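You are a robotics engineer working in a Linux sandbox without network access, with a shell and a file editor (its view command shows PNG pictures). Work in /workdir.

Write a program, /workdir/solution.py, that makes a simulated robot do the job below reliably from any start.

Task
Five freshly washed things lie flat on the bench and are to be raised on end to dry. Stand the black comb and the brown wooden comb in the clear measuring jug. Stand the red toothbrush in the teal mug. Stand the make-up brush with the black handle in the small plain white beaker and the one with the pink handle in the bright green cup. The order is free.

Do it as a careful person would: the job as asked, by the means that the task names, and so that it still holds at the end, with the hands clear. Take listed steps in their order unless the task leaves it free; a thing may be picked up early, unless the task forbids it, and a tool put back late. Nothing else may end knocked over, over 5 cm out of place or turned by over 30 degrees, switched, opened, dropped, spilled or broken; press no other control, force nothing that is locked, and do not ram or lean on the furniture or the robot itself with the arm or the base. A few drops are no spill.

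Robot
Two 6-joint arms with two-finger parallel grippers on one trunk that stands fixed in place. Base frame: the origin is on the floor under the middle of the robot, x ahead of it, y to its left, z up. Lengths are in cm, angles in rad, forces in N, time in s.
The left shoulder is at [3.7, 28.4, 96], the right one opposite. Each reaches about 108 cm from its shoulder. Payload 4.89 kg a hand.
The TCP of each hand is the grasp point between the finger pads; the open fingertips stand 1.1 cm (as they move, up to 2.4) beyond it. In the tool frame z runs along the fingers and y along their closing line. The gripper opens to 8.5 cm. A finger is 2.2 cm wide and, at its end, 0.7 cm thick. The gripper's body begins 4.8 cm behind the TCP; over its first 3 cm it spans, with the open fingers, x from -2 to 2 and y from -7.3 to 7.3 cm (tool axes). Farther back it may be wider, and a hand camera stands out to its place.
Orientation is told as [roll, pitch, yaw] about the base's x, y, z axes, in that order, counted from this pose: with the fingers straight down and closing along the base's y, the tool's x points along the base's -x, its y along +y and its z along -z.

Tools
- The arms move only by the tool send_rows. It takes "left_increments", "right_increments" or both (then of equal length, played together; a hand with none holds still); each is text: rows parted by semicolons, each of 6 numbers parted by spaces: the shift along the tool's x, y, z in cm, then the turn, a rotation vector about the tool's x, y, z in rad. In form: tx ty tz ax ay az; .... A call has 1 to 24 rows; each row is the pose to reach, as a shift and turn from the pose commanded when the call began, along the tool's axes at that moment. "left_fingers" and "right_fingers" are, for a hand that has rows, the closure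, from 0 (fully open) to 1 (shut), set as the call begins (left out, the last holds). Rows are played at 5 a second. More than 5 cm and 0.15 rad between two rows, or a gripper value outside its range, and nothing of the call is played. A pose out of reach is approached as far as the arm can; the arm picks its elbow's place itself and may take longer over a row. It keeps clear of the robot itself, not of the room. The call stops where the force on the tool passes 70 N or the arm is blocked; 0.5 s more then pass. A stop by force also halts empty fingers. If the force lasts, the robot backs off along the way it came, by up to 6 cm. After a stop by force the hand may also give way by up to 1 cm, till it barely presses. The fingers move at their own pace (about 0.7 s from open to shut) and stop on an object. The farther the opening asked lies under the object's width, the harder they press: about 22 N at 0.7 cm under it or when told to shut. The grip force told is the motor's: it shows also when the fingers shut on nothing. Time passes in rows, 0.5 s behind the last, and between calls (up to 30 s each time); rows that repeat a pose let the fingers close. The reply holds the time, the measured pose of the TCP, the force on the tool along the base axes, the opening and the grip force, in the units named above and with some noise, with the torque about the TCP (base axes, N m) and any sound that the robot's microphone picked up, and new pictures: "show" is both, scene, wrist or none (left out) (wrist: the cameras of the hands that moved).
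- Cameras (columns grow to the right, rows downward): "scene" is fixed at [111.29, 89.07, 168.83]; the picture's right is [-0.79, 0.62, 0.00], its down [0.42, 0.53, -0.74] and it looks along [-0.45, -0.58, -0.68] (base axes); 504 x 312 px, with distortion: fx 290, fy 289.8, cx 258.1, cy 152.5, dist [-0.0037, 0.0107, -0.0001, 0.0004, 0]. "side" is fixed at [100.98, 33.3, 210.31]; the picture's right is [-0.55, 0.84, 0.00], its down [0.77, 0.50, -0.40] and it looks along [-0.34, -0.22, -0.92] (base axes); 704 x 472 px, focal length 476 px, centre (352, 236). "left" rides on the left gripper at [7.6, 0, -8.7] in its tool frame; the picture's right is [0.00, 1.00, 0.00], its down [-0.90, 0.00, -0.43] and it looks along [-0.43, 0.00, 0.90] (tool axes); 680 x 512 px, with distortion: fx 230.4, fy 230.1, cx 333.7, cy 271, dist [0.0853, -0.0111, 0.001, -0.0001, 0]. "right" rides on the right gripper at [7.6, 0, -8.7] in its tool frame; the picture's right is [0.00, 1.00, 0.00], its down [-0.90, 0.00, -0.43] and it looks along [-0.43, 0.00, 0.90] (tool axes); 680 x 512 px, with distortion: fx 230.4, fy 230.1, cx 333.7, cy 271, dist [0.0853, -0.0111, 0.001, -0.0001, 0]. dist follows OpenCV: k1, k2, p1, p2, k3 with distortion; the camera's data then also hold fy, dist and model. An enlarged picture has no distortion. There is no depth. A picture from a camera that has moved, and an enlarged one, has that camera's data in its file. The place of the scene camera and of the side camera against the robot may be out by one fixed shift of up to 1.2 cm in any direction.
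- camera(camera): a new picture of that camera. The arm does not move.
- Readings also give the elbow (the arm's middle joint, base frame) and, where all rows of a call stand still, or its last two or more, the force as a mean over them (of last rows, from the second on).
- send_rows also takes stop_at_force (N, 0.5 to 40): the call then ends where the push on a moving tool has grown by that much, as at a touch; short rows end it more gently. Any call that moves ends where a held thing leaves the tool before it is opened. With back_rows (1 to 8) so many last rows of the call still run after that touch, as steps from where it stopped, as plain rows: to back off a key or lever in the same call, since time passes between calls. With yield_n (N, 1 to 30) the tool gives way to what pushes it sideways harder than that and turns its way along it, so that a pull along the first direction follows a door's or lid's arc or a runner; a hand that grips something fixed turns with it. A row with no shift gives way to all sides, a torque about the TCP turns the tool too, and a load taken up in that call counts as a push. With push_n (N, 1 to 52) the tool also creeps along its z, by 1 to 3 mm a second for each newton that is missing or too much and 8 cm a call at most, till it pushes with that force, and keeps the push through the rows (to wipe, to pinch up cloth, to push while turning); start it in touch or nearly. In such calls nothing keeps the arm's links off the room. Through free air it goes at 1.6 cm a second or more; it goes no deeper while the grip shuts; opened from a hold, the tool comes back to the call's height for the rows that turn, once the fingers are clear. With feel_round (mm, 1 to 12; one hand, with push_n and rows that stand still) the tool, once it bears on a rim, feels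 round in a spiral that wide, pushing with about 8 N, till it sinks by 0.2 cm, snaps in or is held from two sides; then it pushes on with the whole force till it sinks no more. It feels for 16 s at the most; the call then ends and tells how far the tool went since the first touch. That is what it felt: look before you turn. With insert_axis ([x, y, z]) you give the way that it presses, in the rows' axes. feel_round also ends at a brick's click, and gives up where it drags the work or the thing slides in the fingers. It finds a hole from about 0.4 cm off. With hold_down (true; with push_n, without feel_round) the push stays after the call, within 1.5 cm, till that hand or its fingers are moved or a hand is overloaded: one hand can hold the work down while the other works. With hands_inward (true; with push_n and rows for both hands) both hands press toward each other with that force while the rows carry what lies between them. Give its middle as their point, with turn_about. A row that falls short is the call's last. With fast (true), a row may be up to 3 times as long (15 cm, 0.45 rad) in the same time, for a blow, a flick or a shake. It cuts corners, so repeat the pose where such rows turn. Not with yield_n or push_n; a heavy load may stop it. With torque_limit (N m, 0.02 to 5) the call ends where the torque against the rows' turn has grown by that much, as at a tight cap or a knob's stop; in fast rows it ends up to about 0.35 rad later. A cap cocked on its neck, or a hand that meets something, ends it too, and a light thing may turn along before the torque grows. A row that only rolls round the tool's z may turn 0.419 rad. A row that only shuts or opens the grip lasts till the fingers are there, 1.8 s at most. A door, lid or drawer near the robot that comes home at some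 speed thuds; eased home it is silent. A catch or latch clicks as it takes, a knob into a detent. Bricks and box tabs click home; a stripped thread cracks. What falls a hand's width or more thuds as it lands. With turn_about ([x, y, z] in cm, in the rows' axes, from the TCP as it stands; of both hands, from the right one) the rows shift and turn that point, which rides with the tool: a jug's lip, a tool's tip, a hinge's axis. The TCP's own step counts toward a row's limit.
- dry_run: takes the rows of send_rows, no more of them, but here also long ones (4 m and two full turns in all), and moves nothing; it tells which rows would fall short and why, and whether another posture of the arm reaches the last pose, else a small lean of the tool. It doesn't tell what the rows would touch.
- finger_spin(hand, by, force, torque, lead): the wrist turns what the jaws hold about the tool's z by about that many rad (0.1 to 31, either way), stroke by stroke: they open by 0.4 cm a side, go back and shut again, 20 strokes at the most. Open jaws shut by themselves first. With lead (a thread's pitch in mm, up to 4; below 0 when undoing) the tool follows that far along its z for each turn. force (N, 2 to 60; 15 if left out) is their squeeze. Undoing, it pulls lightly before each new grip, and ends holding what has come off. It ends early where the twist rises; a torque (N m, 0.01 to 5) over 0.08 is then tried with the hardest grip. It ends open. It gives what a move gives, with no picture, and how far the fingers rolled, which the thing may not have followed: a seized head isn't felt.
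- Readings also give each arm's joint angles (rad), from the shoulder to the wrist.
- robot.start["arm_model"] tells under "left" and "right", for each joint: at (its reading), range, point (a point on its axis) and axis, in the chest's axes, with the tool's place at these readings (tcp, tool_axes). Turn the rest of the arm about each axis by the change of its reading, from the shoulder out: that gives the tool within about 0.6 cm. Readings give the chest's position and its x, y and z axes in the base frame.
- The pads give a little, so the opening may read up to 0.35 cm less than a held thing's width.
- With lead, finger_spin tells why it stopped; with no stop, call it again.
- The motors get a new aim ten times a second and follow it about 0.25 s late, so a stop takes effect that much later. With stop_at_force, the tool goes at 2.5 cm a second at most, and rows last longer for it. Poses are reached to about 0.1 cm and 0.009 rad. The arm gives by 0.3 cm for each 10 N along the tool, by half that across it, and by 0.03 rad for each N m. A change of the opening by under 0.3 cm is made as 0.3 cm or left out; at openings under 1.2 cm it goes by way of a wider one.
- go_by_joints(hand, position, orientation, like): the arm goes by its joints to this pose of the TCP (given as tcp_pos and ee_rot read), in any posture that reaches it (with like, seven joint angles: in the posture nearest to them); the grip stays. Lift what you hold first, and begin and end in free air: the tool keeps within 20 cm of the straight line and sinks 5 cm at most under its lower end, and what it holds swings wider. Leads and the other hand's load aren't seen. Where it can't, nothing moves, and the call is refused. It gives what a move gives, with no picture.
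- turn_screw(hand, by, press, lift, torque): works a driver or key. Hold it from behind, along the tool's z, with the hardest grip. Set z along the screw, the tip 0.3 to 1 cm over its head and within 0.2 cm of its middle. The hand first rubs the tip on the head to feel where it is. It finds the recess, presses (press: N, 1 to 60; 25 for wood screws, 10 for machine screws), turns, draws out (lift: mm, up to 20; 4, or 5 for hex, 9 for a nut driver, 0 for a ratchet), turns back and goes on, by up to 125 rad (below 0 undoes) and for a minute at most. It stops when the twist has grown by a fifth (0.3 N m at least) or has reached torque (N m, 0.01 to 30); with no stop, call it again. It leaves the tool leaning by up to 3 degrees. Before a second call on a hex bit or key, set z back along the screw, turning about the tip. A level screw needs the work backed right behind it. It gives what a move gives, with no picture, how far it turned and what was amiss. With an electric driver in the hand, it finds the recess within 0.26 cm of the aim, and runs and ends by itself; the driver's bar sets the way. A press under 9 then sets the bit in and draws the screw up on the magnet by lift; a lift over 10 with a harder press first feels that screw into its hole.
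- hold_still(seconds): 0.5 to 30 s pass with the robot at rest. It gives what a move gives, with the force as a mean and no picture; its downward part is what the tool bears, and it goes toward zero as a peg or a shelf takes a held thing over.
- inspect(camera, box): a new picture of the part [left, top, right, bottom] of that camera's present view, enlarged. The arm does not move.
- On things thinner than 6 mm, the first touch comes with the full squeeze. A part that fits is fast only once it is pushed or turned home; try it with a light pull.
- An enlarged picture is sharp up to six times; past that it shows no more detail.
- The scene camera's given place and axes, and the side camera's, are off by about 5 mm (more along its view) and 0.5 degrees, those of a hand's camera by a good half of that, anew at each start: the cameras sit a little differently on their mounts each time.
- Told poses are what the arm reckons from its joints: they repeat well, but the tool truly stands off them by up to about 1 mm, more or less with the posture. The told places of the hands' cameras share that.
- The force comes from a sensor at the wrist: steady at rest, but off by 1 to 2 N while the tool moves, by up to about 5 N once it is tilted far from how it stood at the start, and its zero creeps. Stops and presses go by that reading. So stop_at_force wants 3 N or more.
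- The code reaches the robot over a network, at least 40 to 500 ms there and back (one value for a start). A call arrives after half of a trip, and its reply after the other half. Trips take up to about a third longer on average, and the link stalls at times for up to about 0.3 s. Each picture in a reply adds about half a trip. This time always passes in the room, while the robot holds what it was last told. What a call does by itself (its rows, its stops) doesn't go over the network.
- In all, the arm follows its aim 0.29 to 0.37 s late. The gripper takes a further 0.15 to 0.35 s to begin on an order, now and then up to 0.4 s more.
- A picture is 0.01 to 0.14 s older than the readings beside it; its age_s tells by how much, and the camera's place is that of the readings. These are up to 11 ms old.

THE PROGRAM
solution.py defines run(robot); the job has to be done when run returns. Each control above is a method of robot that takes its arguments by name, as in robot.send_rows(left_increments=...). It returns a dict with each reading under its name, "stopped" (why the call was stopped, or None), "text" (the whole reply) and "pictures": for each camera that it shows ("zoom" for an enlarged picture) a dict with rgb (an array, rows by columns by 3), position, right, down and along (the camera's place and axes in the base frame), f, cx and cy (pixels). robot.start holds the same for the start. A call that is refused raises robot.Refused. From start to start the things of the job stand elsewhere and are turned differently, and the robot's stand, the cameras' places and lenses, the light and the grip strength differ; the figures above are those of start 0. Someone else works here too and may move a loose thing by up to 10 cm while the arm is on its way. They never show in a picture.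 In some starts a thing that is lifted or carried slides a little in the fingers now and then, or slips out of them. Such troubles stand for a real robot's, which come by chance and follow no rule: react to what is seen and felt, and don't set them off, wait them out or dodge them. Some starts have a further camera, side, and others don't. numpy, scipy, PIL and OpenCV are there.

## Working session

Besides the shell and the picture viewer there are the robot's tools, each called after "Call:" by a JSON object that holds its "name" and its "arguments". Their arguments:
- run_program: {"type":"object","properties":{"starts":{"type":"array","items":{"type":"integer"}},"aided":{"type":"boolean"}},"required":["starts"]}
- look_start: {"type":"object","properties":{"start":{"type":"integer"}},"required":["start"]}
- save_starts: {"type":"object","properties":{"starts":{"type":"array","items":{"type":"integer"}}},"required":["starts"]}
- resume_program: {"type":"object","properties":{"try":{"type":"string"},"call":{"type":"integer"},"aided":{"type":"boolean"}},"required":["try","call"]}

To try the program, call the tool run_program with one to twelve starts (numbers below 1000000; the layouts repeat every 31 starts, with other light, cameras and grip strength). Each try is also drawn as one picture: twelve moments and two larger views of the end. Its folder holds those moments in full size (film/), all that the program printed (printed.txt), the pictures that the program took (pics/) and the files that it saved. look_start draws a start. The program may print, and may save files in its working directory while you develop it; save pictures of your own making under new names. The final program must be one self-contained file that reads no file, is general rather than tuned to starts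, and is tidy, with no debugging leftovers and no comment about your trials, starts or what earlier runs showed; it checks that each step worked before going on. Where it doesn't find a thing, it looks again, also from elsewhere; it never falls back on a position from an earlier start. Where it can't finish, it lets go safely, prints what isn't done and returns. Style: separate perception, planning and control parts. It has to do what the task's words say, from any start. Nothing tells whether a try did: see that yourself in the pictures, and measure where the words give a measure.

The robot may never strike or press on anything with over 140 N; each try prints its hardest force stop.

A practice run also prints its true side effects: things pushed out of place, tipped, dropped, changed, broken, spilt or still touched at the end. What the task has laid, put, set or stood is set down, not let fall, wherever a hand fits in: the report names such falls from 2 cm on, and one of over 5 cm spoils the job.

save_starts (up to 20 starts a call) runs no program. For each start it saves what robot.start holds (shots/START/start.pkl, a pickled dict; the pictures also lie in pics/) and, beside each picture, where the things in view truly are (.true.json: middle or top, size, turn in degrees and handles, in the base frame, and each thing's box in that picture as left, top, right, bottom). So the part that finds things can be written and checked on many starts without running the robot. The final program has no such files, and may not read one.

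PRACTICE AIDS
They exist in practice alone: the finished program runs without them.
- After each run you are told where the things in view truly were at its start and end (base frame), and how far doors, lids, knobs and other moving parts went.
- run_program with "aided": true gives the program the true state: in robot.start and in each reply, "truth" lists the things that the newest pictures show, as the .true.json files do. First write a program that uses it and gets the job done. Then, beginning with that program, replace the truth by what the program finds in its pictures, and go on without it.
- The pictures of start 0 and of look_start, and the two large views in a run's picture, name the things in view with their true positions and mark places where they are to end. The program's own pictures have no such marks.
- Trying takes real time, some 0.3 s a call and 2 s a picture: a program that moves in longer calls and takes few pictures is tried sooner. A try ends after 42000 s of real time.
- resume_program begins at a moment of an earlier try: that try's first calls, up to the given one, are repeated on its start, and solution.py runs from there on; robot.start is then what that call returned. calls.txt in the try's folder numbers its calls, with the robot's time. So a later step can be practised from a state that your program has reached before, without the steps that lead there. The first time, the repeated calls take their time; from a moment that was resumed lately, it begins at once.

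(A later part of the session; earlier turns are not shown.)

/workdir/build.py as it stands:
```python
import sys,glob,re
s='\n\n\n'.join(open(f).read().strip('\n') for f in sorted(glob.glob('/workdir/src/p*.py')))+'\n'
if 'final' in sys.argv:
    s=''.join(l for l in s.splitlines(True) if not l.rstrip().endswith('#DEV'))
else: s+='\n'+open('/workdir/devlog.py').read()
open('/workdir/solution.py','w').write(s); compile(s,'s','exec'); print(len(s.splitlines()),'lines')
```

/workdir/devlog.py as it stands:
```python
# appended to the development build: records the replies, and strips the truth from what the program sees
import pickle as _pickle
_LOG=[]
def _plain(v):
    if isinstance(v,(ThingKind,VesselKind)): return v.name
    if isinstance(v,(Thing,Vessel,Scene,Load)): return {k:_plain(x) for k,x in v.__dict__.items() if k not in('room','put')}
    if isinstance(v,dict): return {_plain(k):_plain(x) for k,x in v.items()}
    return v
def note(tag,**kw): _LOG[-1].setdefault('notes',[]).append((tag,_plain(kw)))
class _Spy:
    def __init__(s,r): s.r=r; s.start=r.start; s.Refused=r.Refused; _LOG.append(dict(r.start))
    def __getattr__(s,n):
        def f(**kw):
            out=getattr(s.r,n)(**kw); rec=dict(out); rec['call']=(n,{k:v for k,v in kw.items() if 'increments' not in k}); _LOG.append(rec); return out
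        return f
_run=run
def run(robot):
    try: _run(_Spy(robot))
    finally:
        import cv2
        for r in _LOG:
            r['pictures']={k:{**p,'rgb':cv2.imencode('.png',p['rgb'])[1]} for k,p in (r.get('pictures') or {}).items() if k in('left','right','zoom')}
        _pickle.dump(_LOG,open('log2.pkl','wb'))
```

Call:
{"name": "run_program", "arguments": {"starts": [97,109,113,114,115,133,137,138,119], "aided": true}}

```text
start 97: the program ran to its end; ended at 484 s after 174 calls; force stops 0; side effects: none; picture: runs/021_start97/film.png
truly, at the start (base frame, cm): toothbrush middle [72.2, -53.6, 86.7], turned -73.0 degrees; tooth mug top [75.1, -25.5, 86.5], turned 16.0 degrees; comb middle [75.0, 45.0, 86.2], turned -90.0 degrees; bench jug top [67.4, 11.7, 86.4], turned 95.0 degrees; comb middle [61.8, 46.2, 86.2], turned -107.0 degrees; make-up brush middle [86.3, -6.0, 87.0], turned -86.0 degrees; rinse beaker top [77.0, -11.6, 86.5], turned 81.0 degrees; make-up brush middle [91.2, -6.0, 87.0], turned -95.0 degrees; soda cup top [63.4, -8.2, 86.5], turned 150.0 degrees; weighing cup middle [63.4, -8.2, 89.8], turned 150.0 degrees; bench jug middle [67.3, 13.1, 93.2], turned 95.0 degrees; tooth mug middle [75.1, -25.5, 91.0], turned 16.0 degrees; rinsing beaker middle [77.0, -11.6, 90.0], turned 81.0 degrees; ultraviolet steriliser box start button middle [87.8, 25.9, 91.2], slid to -0.0 (shut 0.0, open 0.3); heated roller middle [90.0, -19.5, 89.0], turned -90.0 degrees; heated roller middle [90.0, -29.9, 89.0], turned -90.0 degrees
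truly, at the end (base frame, cm): toothbrush middle [77.3, -25.1, 95.5], turned 16.0 degrees; tooth mug top [75.1, -25.5, 86.5], turned 16.0 degrees; comb middle [71.6, 12.6, 95.8], turned -162.0 degrees; bench jug top [67.4, 11.7, 86.4], turned 95.0 degrees; comb middle [67.4, 6.4, 98.2], turned 90.0 degrees; make-up brush middle [78.8, -10.7, 93.9], turned 36.0 degrees; rinse beaker top [77.1, -11.6, 86.5], turned 80.0 degrees; make-up brush middle [66.1, -7.6, 93.9], turned 9.0 degrees; soda cup top [63.5, -8.2, 86.5], turned 150.0 degrees
truly, parts that move: ultraviolet steriliser box start button slides from 0 (shut) to 3 (open) mm: -0 at the start, -0 to -0 on the way, -0 at the end; brush washer switch slides from 0 (shut) to 18 (open) mm: 0 at the start, 0 to 0 on the way, 0 at the end; electric toothbrush power button slides from 0 (shut) to 3 (open) mm: -0 at the start, -0 to -0 on the way, -0 at the end; ultraviolet steriliser box lid turns from 0 (shut) to 100 (open) degrees: -0 at the start, -0 to -0 on the way, -0 at the end; brush washer pad turns from 0 (shut) to 360 (open) degrees: 0 at the start, 0 to 0 on the way, 0 at the end; straightener arm turns from 0 (shut) to 9 (open) degrees: 9 at the start, 9 to 9 on the way, 9 at the end; wax warmer dial turns from 0 (shut) to 180 (open) degrees: 0 at the start, 0 to 0 on the way, 0 at the end; hair straightener heat slider slides from 0 (shut) to 24 (open) mm: 0 at the start, 0 to 0 on the way, 0 at the end
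survey 86.25 [0.64, 0.74, 0.66, 0.52] [('black m', 0.69, 0), ('pink ma', 0.75, 0), ('red too', 0.81, 0), ('black c', 0.74, 0), ('brown c', 0.79, 0)]
  probe [ 78. -41.] 86.05
black m t-0.05 h0.67 1.0 v0.73 0.2 v0.71 0.1 st 0.59
pink ma t-0.03 h0.85 0.6 v0.73 0.1 v0.69 0.2 st 0.62
red too t-0.01 h0.88 0.4 v0.76 0.3 v0.75 0.3 st 0.40
black c t-0.04 h0.00 0.0 v0.42 0.1 v0.39 0.2 st 0.64
brown c t-0.04 h0.69 3.9 h0.83 0.3 v0.35 0.1 v0.36 0.1 st 0.48
survey 86.05 [0.58, 0.66, 0.52, 0.47] [('black m', 0.48, 1), ('pink ma', 0.33, 1), ('red too', 0.67, 1), ('black c', 0.45, 1), ('brown c', 0.69, 1)]
All five things are seen standing in their vessels.

start 109: the program ran to its end; ended at 619 s after 190 calls; force stops 0; side effects: none; picture: runs/021_start109/film.png
truly, at the start (base frame, cm): toothbrush middle [86.3, -55.6, 86.7], turned 177.0 degrees; tooth mug top [62.3, -52.0, 86.5], turned 38.0 degrees; comb middle [77.6, 36.3, 86.2], turned 103.0 degrees; bench jug top [70.0, 10.4, 86.4], turned 114.0 degrees; comb middle [60.2, 37.5, 86.2], turned -86.0 degrees; make-up brush middle [86.3, -16.0, 87.0], turned -86.0 degrees; rinse beaker top [74.2, -4.9, 86.5], turned 97.0 degrees; make-up brush middle [91.2, -16.0, 87.0], turned -95.0 degrees; soda cup top [71.0, -28.5, 86.5], turned 72.0 degrees; bench jug middle [69.4, 11.7, 93.2], turned 114.0 degrees; tooth mug middle [62.3, -52.0, 91.0], turned 38.0 degrees; rinsing beaker middle [74.2, -4.9, 90.0], turned 97.0 degrees; ultraviolet steriliser box start button middle [87.8, 15.9, 91.2], slid to -0.0 (shut 0.0, open 0.3); ultraviolet steriliser box lid middle [89.9, 29.0, 91.7], turned to -0.0 degrees (shut 0.0, open 100.0)
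truly, at the end (base frame, cm): toothbrush middle [64.5, -52.7, 95.5], turned -16.0 degrees; tooth mug top [62.3, -52.0, 86.5], turned 38.0 degrees; comb middle [73.8, 12.4, 95.8], turned -150.0 degrees; bench jug top [70.1, 10.4, 86.4], turned 115.0 degrees; comb middle [69.1, 5.6, 98.2], turned 75.0 degrees; make-up brush middle [75.8, -3.9, 93.9], turned 27.0 degrees; rinse beaker top [74.2, -4.9, 86.5], turned 97.0 degrees; make-up brush middle [73.8, -28.7, 93.9], turned -16.0 degrees; soda cup top [71.0, -28.5, 86.5], turned 72.0 degrees; tooth mug middle [62.3, -52.0, 91.0], turned 38.0 degrees
truly, parts that move: ultraviolet steriliser box start button slides from 0 (shut) to 3 (open) mm: -0 at the start, -0 to -0 on the way, -0 at the end; ultraviolet steriliser box lid turns from 0 (shut) to 100 (open) degrees: -0 at the start, -0 to -0 on the way, -0 at the end; brush washer pad turns from 0 (shut) to 360 (open) degrees: 0 at the start, 0 to 0 on the way, 0 at the end; brush washer switch slides from 0 (shut) to 18 (open) mm: 0 at the start, 0 to 0 on the way, 0 at the end; nail lamp timer button slides from 0 (shut) to 3 (open) mm: -0 at the start, -0 to -0 on the way, -0 at the end; wax warmer dial turns from 0 (shut) to 180 (open) degrees: 0 at the start, 0 to 0 on the way, 0 at the end; straightener arm turns from 0 (shut) to 9 (open) degrees: 9 at the start, 9 to 9 on the way, 9 at the end; nail lamp tray slides from 0 (shut) to 100 (open) mm: 0 at the start, 0 to 0 on the way, 0 at the end
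survey 86.5 [0.61, 0.57, 0.68, 0.52] [('black m', 0.72, 0), ('pink ma', 0.79, 0), ('red too', 0.77, 0), ('black c', 0.76, 0), ('brown c', 0.89, 0)]
  probe [ 81. -41.] 86.05
black m t-0.06 h0.58 0.7 v0.59 0.3 v0.60 0.2 st 0.58
pink ma t-0.02 h0.83 0.8 v0.70 0.1 v0.72 0.1 st 0.66
  watcher 10.5
red too t+0.02 h0.75 0.6 v0.73 0.2 v0.74 0.1 st 0.34
  plan black comb left [ 7.5  -0.26  0.    3.14] False 2
black c t-0.07 t-0.03 h0.79 0.3 v0.43 0.2 v0.38 0.3 st 0.62
brown c t-0.06 h0.89 0.1 v0.33 0.1 v0.33 0.2 st 0.57
survey 86.05 [0.64, 0.56, 0.44, 0.44] [('black m', 0.48, 1), ('pink ma', 0.54, 1), ('red too', 0.67, 1), ('black c', 0.43, 1), ('brown c', 0.58, 1)]
All five things are seen standing in their vessels.

start 113: the program ran to its end; ended at 577 s after 204 calls; force stops 0; side effects: none; picture: runs/021_start113/film.png
truly, at the start (base frame, cm): toothbrush middle [60.0, -37.6, 86.7], turned -35.0 degrees; tooth mug top [74.0, -18.0, 86.5], turned 96.0 degrees; comb middle [67.8, 35.6, 86.2], turned -2.0 degrees; bench jug top [65.5, 16.0, 86.4], turned 120.0 degrees; comb middle [62.3, 51.9, 86.2], turned 103.0 degrees; make-up brush middle [81.3, -11.0, 87.0], turned -86.0 degrees; rinse beaker top [64.8, -5.6, 86.5], turned -73.0 degrees; make-up brush middle [86.2, -11.0, 87.0], turned -95.0 degrees; soda cup top [62.0, -16.0, 86.5], turned -90.0 degrees; bench jug middle [64.8, 17.3, 93.2], turned 120.0 degrees; weighing cup middle [62.0, -16.0, 89.8], turned -90.0 degrees; rinsing beaker middle [64.8, -5.6, 90.0], turned -73.0 degrees; tooth mug middle [74.0, -18.0, 91.0], turned 96.0 degrees; ultraviolet steriliser box start button middle [82.8, 20.9, 91.2], slid to -0.0 (shut 0.0, open 0.3); ultraviolet steriliser box lid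 middle [84.9, 34.0, 91.7], turned to -0.0 degrees (shut 0.0, open 100.0); ultraviolet steriliser box middle [85.0, 31.6, 88.5], turned -90.0 degrees
truly, at the end (base frame, cm): toothbrush middle [74.1, -15.7, 95.5], turned 87.0 degrees; tooth mug top [74.0, -18.0, 86.5], turned 96.0 degrees; comb middle [68.6, 18.9, 95.8], turned -135.0 degrees; bench jug top [65.5, 16.0, 86.4], turned 120.0 degrees; comb middle [67.1, 13.8, 96.3], turned 131.0 degrees; make-up brush middle [66.6, -6.6, 93.9], turned -31.0 degrees; rinse beaker top [65.0, -5.7, 86.5], turned -74.0 degrees; make-up brush middle [65.0, -15.3, 93.9], turned 3.0 degrees; soda cup top [62.2, -15.9, 86.5], turned -89.0 degrees; toothbrush head middle [88.8, -78.0, 104.9], turned -90.0 degrees; gel nail swatch middle [82.0, 53.8, 86.5], turned -96.0 degrees
truly, parts that move: ultraviolet steriliser box start button slides from 0 (shut) to 3 (open) mm: -0 at the start, -0 to -0 on the way, -0 at the end; ultraviolet steriliser box lid turns from 0 (shut) to 100 (open) degrees: -0 at the start, -0 to -0 on the way, -0 at the end; electric toothbrush power button slides from 0 (shut) to 3 (open) mm: -0 at the start, -0 to -0 on the way, -0 at the end; brush washer pad turns from 0 (shut) to 360 (open) degrees: 0 at the start, 0 to 0.9 on the way, 0.9 at the end; brush washer switch slides from 0 (shut) to 18 (open) mm: 0 at the start, 0 to 0 on the way, 0 at the end; wax warmer dial turns from 0 (shut) to 180 (open) degrees: 0 at the start, 0 to 0 on the way, 0 at the end; roller heater lid turns from 0 (shut) to 100 (open) degrees: -0 at the start, -0 to -0 on the way, -0 at the end; roller heater switch slides from 0 (shut) to 18 (open) mm: 0 at the start, 0 to 0 on the way, 0 at the end
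survey 86.75 [0.56, 0.56, 0.6, 0.46] [('black m', 0.69, 0), ('pink ma', 0.8, 0), ('red too', 0.66, 0), ('black c', 0.64, 0), ('brown c', 0.89, 0)]
  probe [ 75. -41.] 86.04
  plan black make-up brush right [ 4.5  -0.26  0.    3.14] False 4
black m t-0.01 t-0.08 h0.74 0.6 v0.69 0.0 v0.59 0.1 st 0.56
pink ma t-0.02 h0.74 0.8 v0.64 0.2 v0.66 0.2 st 0.62
  sight 0.86 9.9
red too t-0.03 h0.84 0.3 v0.68 0.2 v0.67 0.2 st 0.49
black c t+0.02 h0.00 0.0 v0.34 0.4 v0.34 0.4 st 0.40
brown c t-0.04 h0.85 0.7 v0.37 0.1 v0.37 0.1 st 0.70
survey 86.04 [0.56, 0.57, 0.51, 0.4] [('black m', 0.43, 1), ('pink ma', 0.44, 1), ('red too', 0.48, 1), ('black c', 0.52, 1), ('brown c', 0.73, 1)]
All five things are seen standing in their vessels.

start 114: the program ran to its end; ended at 632 s after 226 calls; force stops 0; side effects: none; picture: runs/021_start114/film.png
truly, at the start (base frame, cm): toothbrush middle [68.9, -70.7, 86.7], turned 120.0 degrees; tooth mug top [60.1, -37.0, 86.5], turned -94.0 degrees; comb middle [68.4, 37.5, 86.2], turned 64.0 degrees; bench jug top [69.0, 15.0, 86.4], turned 90.0 degrees; comb middle [57.0, 50.9, 86.2], turned -76.0 degrees; make-up brush middle [81.3, -11.0, 87.0], turned -86.0 degrees; rinse beaker top [73.2, -2.9, 86.5], turned -42.0 degrees; make-up brush middle [86.2, -11.0, 87.0], turned -95.0 degrees; soda cup top [69.6, -16.8, 86.5], turned 61.0 degrees; bench jug middle [69.0, 16.4, 93.2], turned 90.0 degrees; ultraviolet steriliser box start button middle [82.8, 20.9, 91.2], slid to -0.0 (shut 0.0, open 0.3); tooth mug middle [60.1, -37.0, 91.0], turned -94.0 degrees; ultraviolet steriliser box lid middle [84.9, 34.0, 91.7], turned to -0.0 degrees (shut 0.0, open 100.0); ultraviolet steriliser box middle [85.0, 31.6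, 88.5], turned -90.0 degrees; weighing cup middle [69.6, -16.8, 89.8], turned 61.0 degrees; rinsing beaker middle [73.2, -2.9, 90.0], turned -42.0 degrees
truly, at the end (base frame, cm): toothbrush middle [62.5, -36.5, 95.4], turned -2.0 degrees; tooth mug top [60.1, -37.0, 86.5], turned -94.0 degrees; comb middle [73.2, 15.2, 95.8], turned 180.0 degrees; bench jug top [69.0, 15.0, 86.4], turned 90.0 degrees; comb middle [69.2, 9.8, 98.2], turned 92.0 degrees; make-up brush middle [74.8, -1.9, 93.9], turned 32.0 degrees; rinse beaker top [73.2, -2.9, 86.5], turned -42.0 degrees; make-up brush middle [72.2, -16.0, 93.9], turned 10.0 degrees; soda cup top [69.6, -16.8, 86.5], turned 61.0 degrees; tooth mug middle [60.1, -37.0, 91.0], turned -94.0 degrees; toothbrush head middle [88.8, -78.0, 104.9], turned -90.0 degrees
truly, parts that move: ultraviolet steriliser box start button slides from 0 (shut) to 3 (open) mm: -0 at the start, -0 to -0 on the way, -0 at the end; ultraviolet steriliser box lid turns from 0 (shut) to 100 (open) degrees: -0 at the start, -0 to -0 on the way, -0 at the end; electric toothbrush power button slides from 0 (shut) to 3 (open) mm: -0 at the start, -0 to -0 on the way, -0 at the end; brush washer pad turns from 0 (shut) to 360 (open) degrees: 0 at the start, 0 to 0 on the way, 0 at the end; brush washer switch slides from 0 (shut) to 18 (open) mm: 0 at the start, 0 to 0 on the way, 0 at the end; nail lamp timer button slides from 0 (shut) to 3 (open) mm: -0 at the start, -0 to -0 on the way, -0 at the end; wax warmer dial turns from 0 (shut) to 180 (open) degrees: 0 at the start, 0 to 0 on the way, 0 at the end; roller heater switch slides from 0 (shut) to 18 (open) mm: 0 at the start, 0 to 0 on the way, 0 at the end
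survey 86.25 [0.65, 0.73, 0.66, 0.53] [('black m', 0.71, 0), ('pink ma', 0.81, 0), ('red too', 0.9, 0), ('black c', 0.82, 0), ('brown c', 0.93, 0)]
  probe [ 78. -44.] 86.05
black m t-0.03 h0.69 0.7 v0.72 0.2 v0.64 0.1 st 0.64
pink ma t+0.00 h0.90 0.4 v0.80 0.1 v0.75 0.1 st 0.66
red too t-0.03
Setback: it slipped out of the fingers. Looking at the bench again.
survey 86.05 [0.7, 0.68, 0.54, 0.55] [('black m', 0.52, 1), ('pink ma', 0.48, 1), ('red too', 0.65, 0), ('black c', 0.81, 0), ('brown c', 0.95, 0)]
  sight 0.69 0.2
red too t-0.00 h0.71 0.4 v0.84 0.2 v0.83 0.2 st 0.62
  plan black comb left [12.  0.  0.  0.] False 2
black c t-0.06 t-0.04 h0.56 1.2 h0.58 0.1 v0.43 0.2 v0.43 0.1 st 0.60
brown c t-0.04 h0.86 3.1 h0.92 0.0 v0.44 0.2 v0.42 0.1 st 0.47
survey 86.05 [0.63, 0.67, 0.49, 0.49] [('black m', 0.51, 1), ('pink ma', 0.48, 1), ('red too', 0.68, 1), ('black c', 0.3, 1), ('brown c', 0.5, 1)]
All five things are seen standing in their vessels.

start 115: the program ran to its end; ended at 616 s after 222 calls; force stops 0; side effects: none; picture: runs/021_start115/film.png
truly, at the start (base frame, cm): toothbrush middle [81.6, -32.0, 86.7], turned 92.0 degrees; tooth mug top [67.2, -25.6, 86.5], turned 147.0 degrees; comb middle [82.1, 41.3, 86.2], turned 95.0 degrees; bench jug top [74.0, 22.5, 86.4], turned 1.0 degrees; comb middle [69.1, 55.3, 86.2], turned -75.0 degrees; make-up brush middle [91.3, -6.0, 87.0], turned -86.0 degrees; rinse beaker top [76.6, -0.1, 86.5], turned -27.0 degrees; make-up brush middle [96.2, -6.0, 87.0], turned -95.0 degrees; soda cup top [81.6, -14.5, 86.5], turned -125.0 degrees; bench jug middle [75.5, 22.5, 93.2], turned 1.0 degrees; tooth mug middle [67.2, -25.6, 91.0], turned 147.0 degrees; weighing cup middle [81.6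, -14.5, 89.8], turned -125.0 degrees; ultraviolet steriliser box start button middle [92.8, 25.9, 91.2], slid to -0.0 (shut 0.0, open 0.3); ultraviolet steriliser box lid middle [94.9, 39.0, 91.7], turned to -0.0 degrees (shut 0.0, open 100.0); rinsing beaker middle [76.6, -0.1, 90.0], turned -27.0 degrees; ultraviolet steriliser box middle [95.0, 36.6, 88.5], turned -90.0 degrees
truly, at the end (base frame, cm): toothbrush middle [68.8, -25.1, 94.8], turned 16.0 degrees; tooth mug top [67.2, -25.6, 86.5], turned 147.0 degrees; comb middle [76.4, 18.7, 95.8], turned 130.0 degrees; bench jug top [74.0, 22.5, 86.4], turned 1.0 degrees; comb middle [74.3, 24.9, 96.5], turned -111.0 degrees; make-up brush middle [78.4, 0.4, 93.9], turned 19.0 degrees; rinse beaker top [76.6, -0.1, 86.5], turned -27.0 degrees; make-up brush middle [82.1, -11.8, 93.9], turned 73.0 degrees; soda cup top [81.6, -14.5, 86.5], turned -125.0 degrees
truly, parts that move: ultraviolet steriliser box start button slides from 0 (shut) to 3 (open) mm: -0 at the start, -0 to -0 on the way, -0 at the end; ultraviolet steriliser box lid turns from 0 (shut) to 100 (open) degrees: -0 at the start, -0 to -0 on the way, -0 at the end; brush washer pad turns from 0 (shut) to 360 (open) degrees: 0 at the start, 0 to 0 on the way, 0 at the end; electric toothbrush power button slides from 0 (shut) to 3 (open) mm: -0 at the start, -0 to -0 on the way, -0 at the end; brush washer switch slides from 0 (shut) to 18 (open) mm: 0 at the start, 0 to 0 on the way, 0 at the end; wax warmer dial turns from 0 (shut) to 180 (open) degrees: 0 at the start, 0 to 0 on the way, 0 at the end; ultrasonic cleaner start button slides from 0 (shut) to 3 (open) mm: -0 at the start, -0 to -0 on the way, -0 at the end; nail lamp tray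 slides from 0 (shut) to 100 (open) mm: 0 at the start, 0 to 0 on the way, 0 at the end
survey 86.5 [0.58, 0.68, 0.65, 0.45] [('black m', 0.74, 0), ('pink ma', 0.83, 0), ('red too', 0.85, 0), ('black c', 0.75, 0), ('brown c', 0.89, 0)]
  probe [ 69. -41.] 86.01
  plan black make-up brush left [ 1.5  -0.26  0.1   3.14] False 5
black m t+0.04 t-0.09 h0.58 0.3 v0.72 0.1 v0.69 0.2 st 0.59
pink ma t-0.04 h0.83 0.3 v0.68 0.1 v0.66 0.0 st 0.60
red too t-0.01 h0.86 0.4 v0.79 0.2 v0.78 0.1 st 0.47
  plan black comb left [ 7.5  -0.26  0.    0.  ] False 3
  sight 0.8 6.2
  plan black comb left [ 4.5  -0.26  0.    3.14] False 4
  sight 0.97 2.9
  plan black comb left [ 6.   -0.26  0.    3.14] False 3
black c t+0.06 t+0.06 h0.84 0.1 v0.45 0.1 v0.40 0.1 st 0.57
  watcher 10.8
brown c t+0.07 h0.75 0.0 v0.27 0.1 v0.27 0.0 st 0.52
survey 86.01 [0.59, 0.59, 0.51, 0.32] [('black m', 0.63, 1), ('pink ma', 0.45, 1), ('red too', 0.76, 1), ('black c', 0.46, 1), ('brown c', 0.68, 1)]
All five things are seen standing in their vessels.

start 133: the program ran to its end; ended at 526 s after 191 calls; force stops 0; side effects: none; picture: runs/021_start133/film.png
truly, at the start (base frame, cm): toothbrush middle [72.3, -66.2, 86.7], turned 106.0 degrees; tooth mug top [84.4, -43.9, 86.5], turned -93.0 degrees; comb middle [80.0, 40.0, 86.2], turned -90.0 degrees; bench jug top [79.8, 18.1, 86.4], turned -94.0 degrees; comb middle [72.3, 48.2, 86.2], turned -106.0 degrees; make-up brush middle [91.3, -11.0, 87.0], turned -86.0 degrees; rinse beaker top [73.0, -4.8, 86.5], turned 128.0 degrees; make-up brush middle [96.2, -11.0, 87.0], turned -95.0 degrees; soda cup top [84.0, -16.7, 86.5], turned 4.0 degrees; bench jug middle [79.7, 16.6, 93.2], turned -94.0 degrees; ultraviolet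 steriliser box start button middle [92.8, 20.9, 91.2], slid to -0.0 (shut 0.0, open 0.3); ultraviolet steriliser box lid middle [94.9, 34.0, 91.7], turned to -0.0 degrees (shut 0.0, open 100.0); rinsing beaker middle [73.0, -4.8, 90.0], turned 128.0 degrees; ultraviolet steriliser box middle [95.0, 31.6, 88.5], turned -90.0 degrees
truly, at the end (base frame, cm): toothbrush middle [86.7, -44.0, 95.5], turned 0.0 degrees; tooth mug top [84.4, -43.9, 86.5], turned -93.0 degrees; comb middle [83.9, 17.0, 95.8], turned 165.0 degrees; bench jug top [79.8, 18.1, 86.4], turned -94.0 degrees; comb middle [79.8, 13.4, 98.2], turned 89.0 degrees; make-up brush middle [74.6, -3.9, 93.9], turned 32.0 degrees; rinse beaker top [73.0, -4.8, 86.5], turned 128.0 degrees; make-up brush middle [86.6, -15.9, 93.9], turned 14.0 degrees; soda cup top [84.0, -16.7, 86.5], turned 4.0 degrees
truly, parts that move: ultraviolet steriliser box start button slides from 0 (shut) to 3 (open) mm: -0 at the start, -0 to -0 on the way, -0 at the end; ultraviolet steriliser box lid turns from 0 (shut) to 100 (open) degrees: -0 at the start, -0 to -0 on the way, -0 at the end; brush washer pad turns from 0 (shut) to 360 (open) degrees: 0 at the start, 0 to 0 on the way, 0 at the end; brush washer switch slides from 0 (shut) to 18 (open) mm: 0 at the start, 0 to 0 on the way, 0 at the end; electric toothbrush power button slides from 0 (shut) to 3 (open) mm: -0 at the start, -0 to -0 on the way, -0 at the end; wax warmer dial turns from 0 (shut) to 180 (open) degrees: 0 at the start, 0 to 0 on the way, 0 at the end; straightener arm turns from 0 (shut) to 9 (open) degrees: 9 at the start, 9 to 9 on the way, 9 at the end; ultrasonic cleaner start button slides from 0 (shut) to 3 (open) mm: -0 at the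 start, -0 to -0 on the way, -0 at the end
survey 86.5 [0.48, 0.57, 0.65, 0.42] [('black m', 0.67, 0), ('pink ma', 0.77, 0), ('red too', 0.85, 0), ('black c', 0.82, 0), ('brown c', 0.91, 0)]
  probe [ 69. -41.] 85.95
  plan black make-up brush right [3.   0.26 0.1  0.  ] False 5
  sight 0.57 0.2
black m t-0.06 t+0.00 h0.66 0.0 v0.64 0.3 v0.57 0.2 st 0.65
pink ma t-0.01 h0.88 0.2 v0.74 0.1 v0.69 0.2 st 0.66
red too t-0.00 h0.76 0.1 v0.72 0.3 v0.74 0.3 st 0.46
black c t+0.11 h0.71 0.3 v0.41 0.2 v0.42 0.2 st 0.59
brown c t+0.12 h0.86 1.6 h0.88 0.0 v0.42 0.1 v0.43 0.1 st 0.73
survey 85.95 [0.53, 0.53, 0.45, 0.34] [('black m', 0.55, 1), ('pink ma', 0.42, 1), ('red too', 0.5, 1), ('black c', 0.61, 1), ('brown c', 0.62, 1)]
All five things are seen standing in their vessels.

start 137: the program ran to its end; ended at 746 s after 264 calls; force stops 0; side effects: none; picture: runs/021_start137/film.png
truly, at the start (base frame, cm): toothbrush middle [80.7, -61.3, 86.7], turned -170.0 degrees; comb middle [77.3, 49.1, 86.2], turned -31.0 degrees; bench jug top [80.4, 15.9, 86.4], turned -96.0 degrees; comb middle [68.4, 13.6, 86.2], turned 95.0 degrees; make-up brush middle [91.3, -16.0, 87.0], turned -86.0 degrees; rinse beaker top [78.7, -2.1, 86.5], turned -108.0 degrees; make-up brush middle [96.2, -16.0, 87.0], turned -95.0 degrees; soda cup top [81.3, -23.9, 86.5], turned 43.0 degrees; tooth mug middle [68.9, -44.8, 91.0], turned 149.0 degrees; bench jug middle [80.3, 14.4, 93.2], turned -96.0 degrees; weighing cup middle [81.3, -23.9, 89.8], turned 43.0 degrees; ultraviolet steriliser box start button middle [92.8, 15.9, 91.2], slid to -0.0 (shut 0.0, open 0.3); rinsing beaker middle [78.7, -2.1, 90.0], turned -108.0 degrees; ultraviolet steriliser box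 lid middle [94.9, 29.0, 91.7], turned to -0.0 degrees (shut 0.0, open 100.0); heated roller middle [95.0, -39.9, 89.0], turned -90.0 degrees; ultraviolet steriliser box middle [95.0, 26.6, 88.5], turned -90.0 degrees
truly, at the end (base frame, cm): toothbrush middle [71.1, -45.5, 95.5], turned -15.0 degrees; comb middle [84.3, 15.3, 95.8], turned 172.0 degrees; bench jug top [80.6, 16.1, 86.4], turned -99.0 degrees; comb middle [85.2, 15.0, 98.2], turned 171.0 degrees; make-up brush middle [80.4, -1.3, 93.9], turned 29.0 degrees; rinse beaker top [78.7, -2.1, 86.5], turned -108.0 degrees; make-up brush middle [84.0, -23.0, 93.9], turned 13.0 degrees; soda cup top [81.3, -23.9, 86.5], turned 43.0 degrees; tooth mug middle [68.9, -44.8, 91.0], turned 149.0 degrees
truly, parts that move: ultraviolet steriliser box start button slides from 0 (shut) to 3 (open) mm: -0 at the start, -0 to -0 on the way, -0 at the end; ultraviolet steriliser box lid turns from 0 (shut) to 100 (open) degrees: -0 at the start, -0 to -0 on the way, -0 at the end; brush washer pad turns from 0 (shut) to 360 (open) degrees: 0 at the start, 0 to 0 on the way, 0 at the end; brush washer switch slides from 0 (shut) to 18 (open) mm: 0 at the start, 0 to 0 on the way, 0 at the end; nail lamp timer button slides from 0 (shut) to 3 (open) mm: -0 at the start, -0 to -0 on the way, -0 at the end; roller heater switch slides from 0 (shut) to 18 (open) mm: 0 at the start, 0 to 0 on the way, 0 at the end; wax warmer dial turns from 0 (shut) to 180 (open) degrees: 0 at the start, 0 to 0 on the way, 0 at the end; straightener arm turns from 0 (shut) to 9 (open) degrees: 9 at the start, 9 to 9 on the way, 9 at the end
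survey 86.25 [0.61, 0.63, 0.62, 0.41] [('black m', 0.72, 0), ('pink ma', 0.81, 0), ('red too', 0.71, 0), ('black c', 0.8, 0), ('brown c', 0.89, 0)]
  probe [ 87. -47.] 85.94
  plan black make-up brush right [6.   0.26 0.1  0.  ] False 4
  sight 0.68 0.5
black m t+0.00 t-0.01 h0.71 0.3 v0.74 0.0 v0.63 0.1 st 0.65
pink ma t-0.02 h0.89 0.3 v0.81 0.2 v0.78 0.1 st 0.68
red too t+0.04 h0.77 0.0 v0.82 0.0 v0.82 0.1 st 0.61
black c t+0.08
Setback: it slipped out of the fingers. Looking at the bench again.
survey 85.94 [0.54, 0.56, 0.52, 0.4] [('black m', 0.66, 1), ('pink ma', 0.52, 1), ('red too', 0.72, 1), ('black c', 0.82, 0), ('brown c', 0.85, 0)]
black c t+0.09
Setback: it slipped out of the fingers. Looking at the bench again.
survey 85.94 [0.53, 0.57, 0.53, 0.42] [('black m', 0.64, 1), ('pink ma', 0.54, 1), ('red too', 0.74, 1), ('black c', 0.83, 0), ('brown c', 0.85, 0)]
brown c t+0.08 h0.67 1.1 h0.69 0.2 v0.37 0.1 v0.31 0.3 st 0.85
black c t+0.11 h0.75 0.1 v0.36 0.3 v0.36 0.3
Setback: it does not show in its vessel. Looking at the bench again.
survey 85.94 [0.52, 0.56, 0.52, 0.38] [('black m', 0.65, 1), ('pink ma', 0.54, 1), ('red too', 0.73, 1), ('brown c', 0.33, 1)]
  fallen black comb (0.625996421204401, array([84.4, 15. , 95.8]), array([ 0.18, -0.03,  0.98]))
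All five things are seen standing in their vessels.

start 138: the program ran to its end; ended at 507 s after 191 calls; force stops 0; side effects: none; picture: runs/021_start138/film.png
truly, at the start (base frame, cm): toothbrush middle [80.6, -48.3, 86.7], turned -42.0 degrees; tooth mug top [78.2, -31.8, 86.5], turned -49.0 degrees; comb middle [79.1, 66.8, 86.2], turned -13.0 degrees; bench jug top [75.5, 14.0, 86.4], turned 153.0 degrees; comb middle [69.0, 41.9, 86.2], turned -90.0 degrees; make-up brush middle [91.3, -6.0, 87.0], turned -86.0 degrees; rinse beaker top [73.3, -1.5, 86.5], turned -172.0 degrees; make-up brush middle [96.2, -6.0, 87.0], turned -95.0 degrees; soda cup top [82.5, -12.1, 86.5], turned -124.0 degrees; bench jug middle [74.2, 14.6, 93.2], turned 153.0 degrees; tooth mug middle [78.2, -31.8, 91.0], turned -49.0 degrees; rinsing beaker middle [73.3, -1.5, 90.0], turned -172.0 degrees; weighing cup middle [82.5, -12.1, 89.8], turned -124.0 degrees
truly, at the end (base frame, cm): toothbrush middle [80.5, -31.2, 95.5], turned 15.0 degrees; tooth mug top [78.2, -31.8, 86.5], turned -49.0 degrees; comb middle [78.6, 17.1, 95.8], turned -135.0 degrees; bench jug top [75.6, 14.0, 86.4], turned 154.0 degrees; comb middle [75.7, 9.4, 98.1], turned 89.0 degrees; make-up brush middle [75.0, -0.7, 93.9], turned 33.0 degrees; rinse beaker top [73.3, -1.5, 86.5], turned -172.0 degrees; make-up brush middle [84.9, -10.7, 93.9], turned 27.0 degrees; soda cup top [82.5, -12.1, 86.5], turned -124.0 degrees
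truly, parts that move: ultraviolet steriliser box start button slides from 0 (shut) to 3 (open) mm: -0 at the start, -0 to -0 on the way, -0 at the end; brush washer switch slides from 0 (shut) to 18 (open) mm: 0 at the start, 0 to 0 on the way, 0 at the end; brush washer pad turns from 0 (shut) to 360 (open) degrees: 0 at the start, 0 to 0 on the way, 0 at the end; electric toothbrush power button slides from 0 (shut) to 3 (open) mm: -0 at the start, -0 to -0 on the way, -0 at the end; ultraviolet steriliser box lid turns from 0 (shut) to 100 (open) degrees: -0 at the start, -0 to -0 on the way, -0 at the end; straightener arm turns from 0 (shut) to 9 (open) degrees: 9 at the start, 9 to 9 on the way, 9 at the end; bench third top drawer slides from 0 (shut) to 400 (open) mm: 0 at the start, 0 to 0 on the way, 0 at the end; roller heater switch slides from 0 (shut) to 18 (open) mm: 0 at the start, 0 to 0 on the way, 0 at the end
survey 86.5 [0.46, 0.59, 0.65, 0.4] [('black m', 0.72, 0), ('pink ma', 0.8, 0), ('red too', 0.84, 0), ('black c', 0.8, 0), ('brown c', 0.89, 0)]
  probe [ 87. -44.] 86.02
  plan black make-up brush right [4.5  0.26 0.1  0.  ] False 8
  sight 0.49 0.3
black m t-0.02 t+0.01 h0.57 0.8 v0.72 0.2 v0.61 0.2 st 0.62
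pink ma t-0.01 h0.83 0.5 v0.76 0.0 v0.78 0.1 st 0.65
  sight 0.96 6.9
red too t+0.01 h0.71 0.4 v0.75 0.2 v0.73 0.2 st 0.34
black c t-0.04 h0.84 0.1 v0.27 0.1 v0.30 0.2 st 0.75
brown c t-0.00 h0.88 0.4 v0.47 0.3 v0.42 0.3 st 0.70
survey 86.02 [0.54, 0.52, 0.48, 0.34] [('black m', 0.54, 1), ('pink ma', 0.52, 1), ('red too', 0.72, 1), ('black c', 0.55, 1), ('brown c', 0.71, 1)]
All five things are seen standing in their vessels.

start 119: the program ran to its end; ended at 587 s after 212 calls; force stops 0; side effects: none; picture: runs/021_start119/film.png
truly, at the start (base frame, cm): toothbrush middle [71.3, -51.2, 86.7], turned 163.0 degrees; tooth mug top [83.9, -15.0, 86.5], turned 169.0 degrees; comb middle [78.0, 42.2, 86.2], turned 62.0 degrees; bench jug top [81.7, 16.2, 86.4], turned -96.0 degrees; comb middle [65.5, 38.7, 86.2], turned -80.0 degrees; make-up brush middle [91.3, -11.0, 87.0], turned -86.0 degrees; rinse beaker top [79.0, -1.8, 86.5], turned -17.0 degrees; make-up brush middle [96.2, -11.0, 87.0], turned -95.0 degrees; soda cup top [80.0, -27.9, 86.5], turned 82.0 degrees; weighing cup middle [80.0, -27.9, 89.8], turned 82.0 degrees; tooth mug middle [83.9, -15.0, 91.0], turned 169.0 degrees; rinsing beaker middle [79.0, -1.8, 90.0], turned -17.0 degrees; bench jug middle [81.5, 14.7, 93.2], turned -96.0 degrees; heated roller middle [95.0, -24.5, 89.0], turned -90.0 degrees; heated roller middle [95.0, -34.9, 89.0], turned -90.0 degrees; heated roller middle [96.2, -29.7, 89.0], turned -90.0 degrees
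truly, at the end (base frame, cm): toothbrush middle [85.5, -16.8, 95.5], turned -45.0 degrees; tooth mug top [83.9, -15.0, 86.5], turned 169.0 degrees; comb middle [85.9, 15.1, 95.8], turned 165.0 degrees; bench jug top [81.7, 16.2, 86.4], turned -96.0 degrees; comb middle [82.1, 13.9, 96.4], turned 91.0 degrees; make-up brush middle [80.6, -0.8, 93.9], turned 29.0 degrees; rinse beaker top [79.0, -1.8, 86.5], turned -17.0 degrees; make-up brush middle [82.7, -27.4, 93.9], turned 6.0 degrees; soda cup top [80.0, -27.9, 86.5], turned 83.0 degrees
truly, parts that move: ultraviolet steriliser box start button slides from 0 (shut) to 3 (open) mm: -0 at the start, -0 to -0 on the way, -0 at the end; electric toothbrush power button slides from 0 (shut) to 3 (open) mm: -0 at the start, -0 to -0 on the way, -0 at the end; brush washer pad turns from 0 (shut) to 360 (open) degrees: 0 at the start, 0 to 0 on the way, 0 at the end; ultraviolet steriliser box lid turns from 0 (shut) to 100 (open) degrees: -0 at the start, -0 to -0 on the way, -0 at the end; brush washer switch slides from 0 (shut) to 18 (open) mm: 0 at the start, 0 to 0 on the way, 0 at the end; straightener arm turns from 0 (shut) to 9 (open) degrees: 9 at the start, 9 to 9 on the way, 9 at the end; wax warmer dial turns from 0 (shut) to 180 (open) degrees: 0 at the start, 0 to 0 on the way, 0 at the end; bench third top drawer slides from 0 (shut) to 400 (open) mm: 0 at the start, 0 to 0 on the way, 0 at the end
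survey 85.75 [0.72, 0.68, 0.61, 0.44] [('black m', 0.69, 0), ('pink ma', 0.79, 0), ('red too', 0.65, 0), ('black c', 0.79, 0), ('brown c', 0.92, 0)]
  probe [ 69. -41.] 86.04
  plan black make-up brush right [ 6.   -0.26  0.21  0.  ] False 6
  sight 0.45 0.3
black m t-0.04 t-0.04 h0.83 0.4 v0.74 0.1 v0.62 0.1 st 0.63
pink ma t-0.03 h0.84 0.4 v0.79 0.1 v0.76 0.2 st 0.66
red too
Setback: it is no longer where it was. Looking at the bench again.
survey 86.04 [0.64, 0.59, 0.61, 0.44] [('black m', 0.59, 1), ('pink ma', 0.57, 1), ('red too', 0.89, 0), ('black c', 0.81, 0), ('brown c', 0.91, 0)]
  watcher 11.0
red too t-0.01 h0.73 0.8 v0.70 0.1 v0.68 0.1 st 0.77
black c t+0.01 h0.60 0.1 v0.35 0.3 v0.37 0.2 st 0.46
brown c t-0.03 h0.92 0.0 v0.41 0.2 v0.40 0.2 st 0.74
survey 86.04 [0.58, 0.6, 0.61, 0.37] [('black m', 0.58, 1), ('pink ma', 0.57, 1), ('red too', 0.61, 1), ('black c', 0.41, 1), ('brown c', 0.69, 1)]
All five things are seen standing in their vessels.
```

```bash
cd /workdir; cat t10.py | head -20; python3 t10.py runs/021_start119 2>&1 | cut -c1-200 | head -30
```

```text
exec(open('/workdir/lg.py').read())
def trace(log,least=1.0):
    last={}
    for i,r in enumerate(log):
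        for x in r.get('truth',[]):
            if 'top' in x: key=x['name'];p=np.array(x['top'])
            elif 'size' in x and x['name'] in('comb','toothbrush'): key=x['name']+str(round(x['size'][0]));p=np.array(x['centre'])
            else: continue
            if key in last and np.linalg.norm(p-last[key][1])>least and p[2]<87.5 and last[key][1][2]<87.5: print('  moved',key,last[key],'->',i,p,x['yaw'])
            last[key]=(i,p)
if __name__=='__main__':
  for d in sys.argv[1:]:
    log=pickle.load(open(d+'/log2.pkl','rb')); print(d); trace(log,0.45)
runs/021_start119
  moved toothbrush18 (92, array([ 71.3, -51.2,  86.7])) -> 93 [ 77.1 -50.4  86.7] 164.0
```

```bash
cd /workdir && cp -r src src_v2 && python3 build.py final && cp solution.py final_v2.py && grep -n "print(" solution.py && sed -n '/^class Job/,/def sweep/p' solution.py | sed -n '28,75p'
```

```text
1962 lines
1937:                print(f"Setback: {setback}. Looking at the bench again.")
1948:                print(f"The hands may not be clear: {setback}.")
1957:        print(f"The work was broken off: {error!r}.")
1960:        print(f"Not done: the {kind.name} is not seen standing in the {kind.vessel.name}.")
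1962:        print("All five things are seen standing in their vessels.")
        return Obstacles(self.scene, None, [self.bulk(other(hand), pose) + [0, 0, 0, 3.0] for pose in poses])

    def way(self, hand, goal):
        """A hand's path to a goal, and its crowding."""
        start, opening = self.hands.pose(hand), self.hands.opening(hand)
        return route(self.obstacles(hand), self.arms[hand], start, goal, opening, self.load_of(hand))

    def travel(self, hand, goal, limit=CRAMPED):
        if self.hands.is_at(hand, goal):
            return
        path, crowding = self.way(hand, goal)
        if crowding > limit:
            raise Blocked(f"the {hand} hand has no clear way")
        arrived = self.hands.follow({hand: path}, LADEN if self.load_of(hand) else FREE)
        self.check_grip()
        if not arrived:
            raise Blocked(f"the {hand} hand was held up on its way")

    def go_looking(self, options):
        """Bring a hand to the cheapest of the (cost, pose, hand) options that it has a roomy way to; give that hand."""
        for _, pose, hand in sorted(options, key=lambda option: option[0]):
            with suppress(Blocked):
                self.hands.set_jaws(hand, JAW_MAX)
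                self.travel(hand, pose, ROOMY)
                return hand
        return None

    def feel(self, hand, poses, pace=CAREFUL, force=BUMP):
        """Move with a light touch; tell whether the hand got through."""
        arrived = self.hands.follow({hand: poses}, pace, stop_at_force=force)
        self.check_grip()
        if not arrived and force >= BUMP:
            self.scene.bumps.append(self.hands.pose(hand))
        return arrived

    def check_grip(self):
        load = self.load
        if load:
            self.places[load.kind] = Thing(load.kind, self.hands.pose(load.hand) @ load.hold).middle
            if self.hands.opening(load.hand) < min(0.5 * load.width, 0.25):
                self.load = None
                raise Setback("it slipped out of the fingers")

    def withdraw(self, hand):
        """Draw an empty hand back along its fingers."""
        pose = self.hands.pose(hand)
        self.hands.move(hand, self.arms[hand].within_reach(backed(pose, 2.5)), CAREFUL)
        self.hands.move(hand, self.arms[hand].within_reach(backed(pose, HOVER)), LADEN)
```

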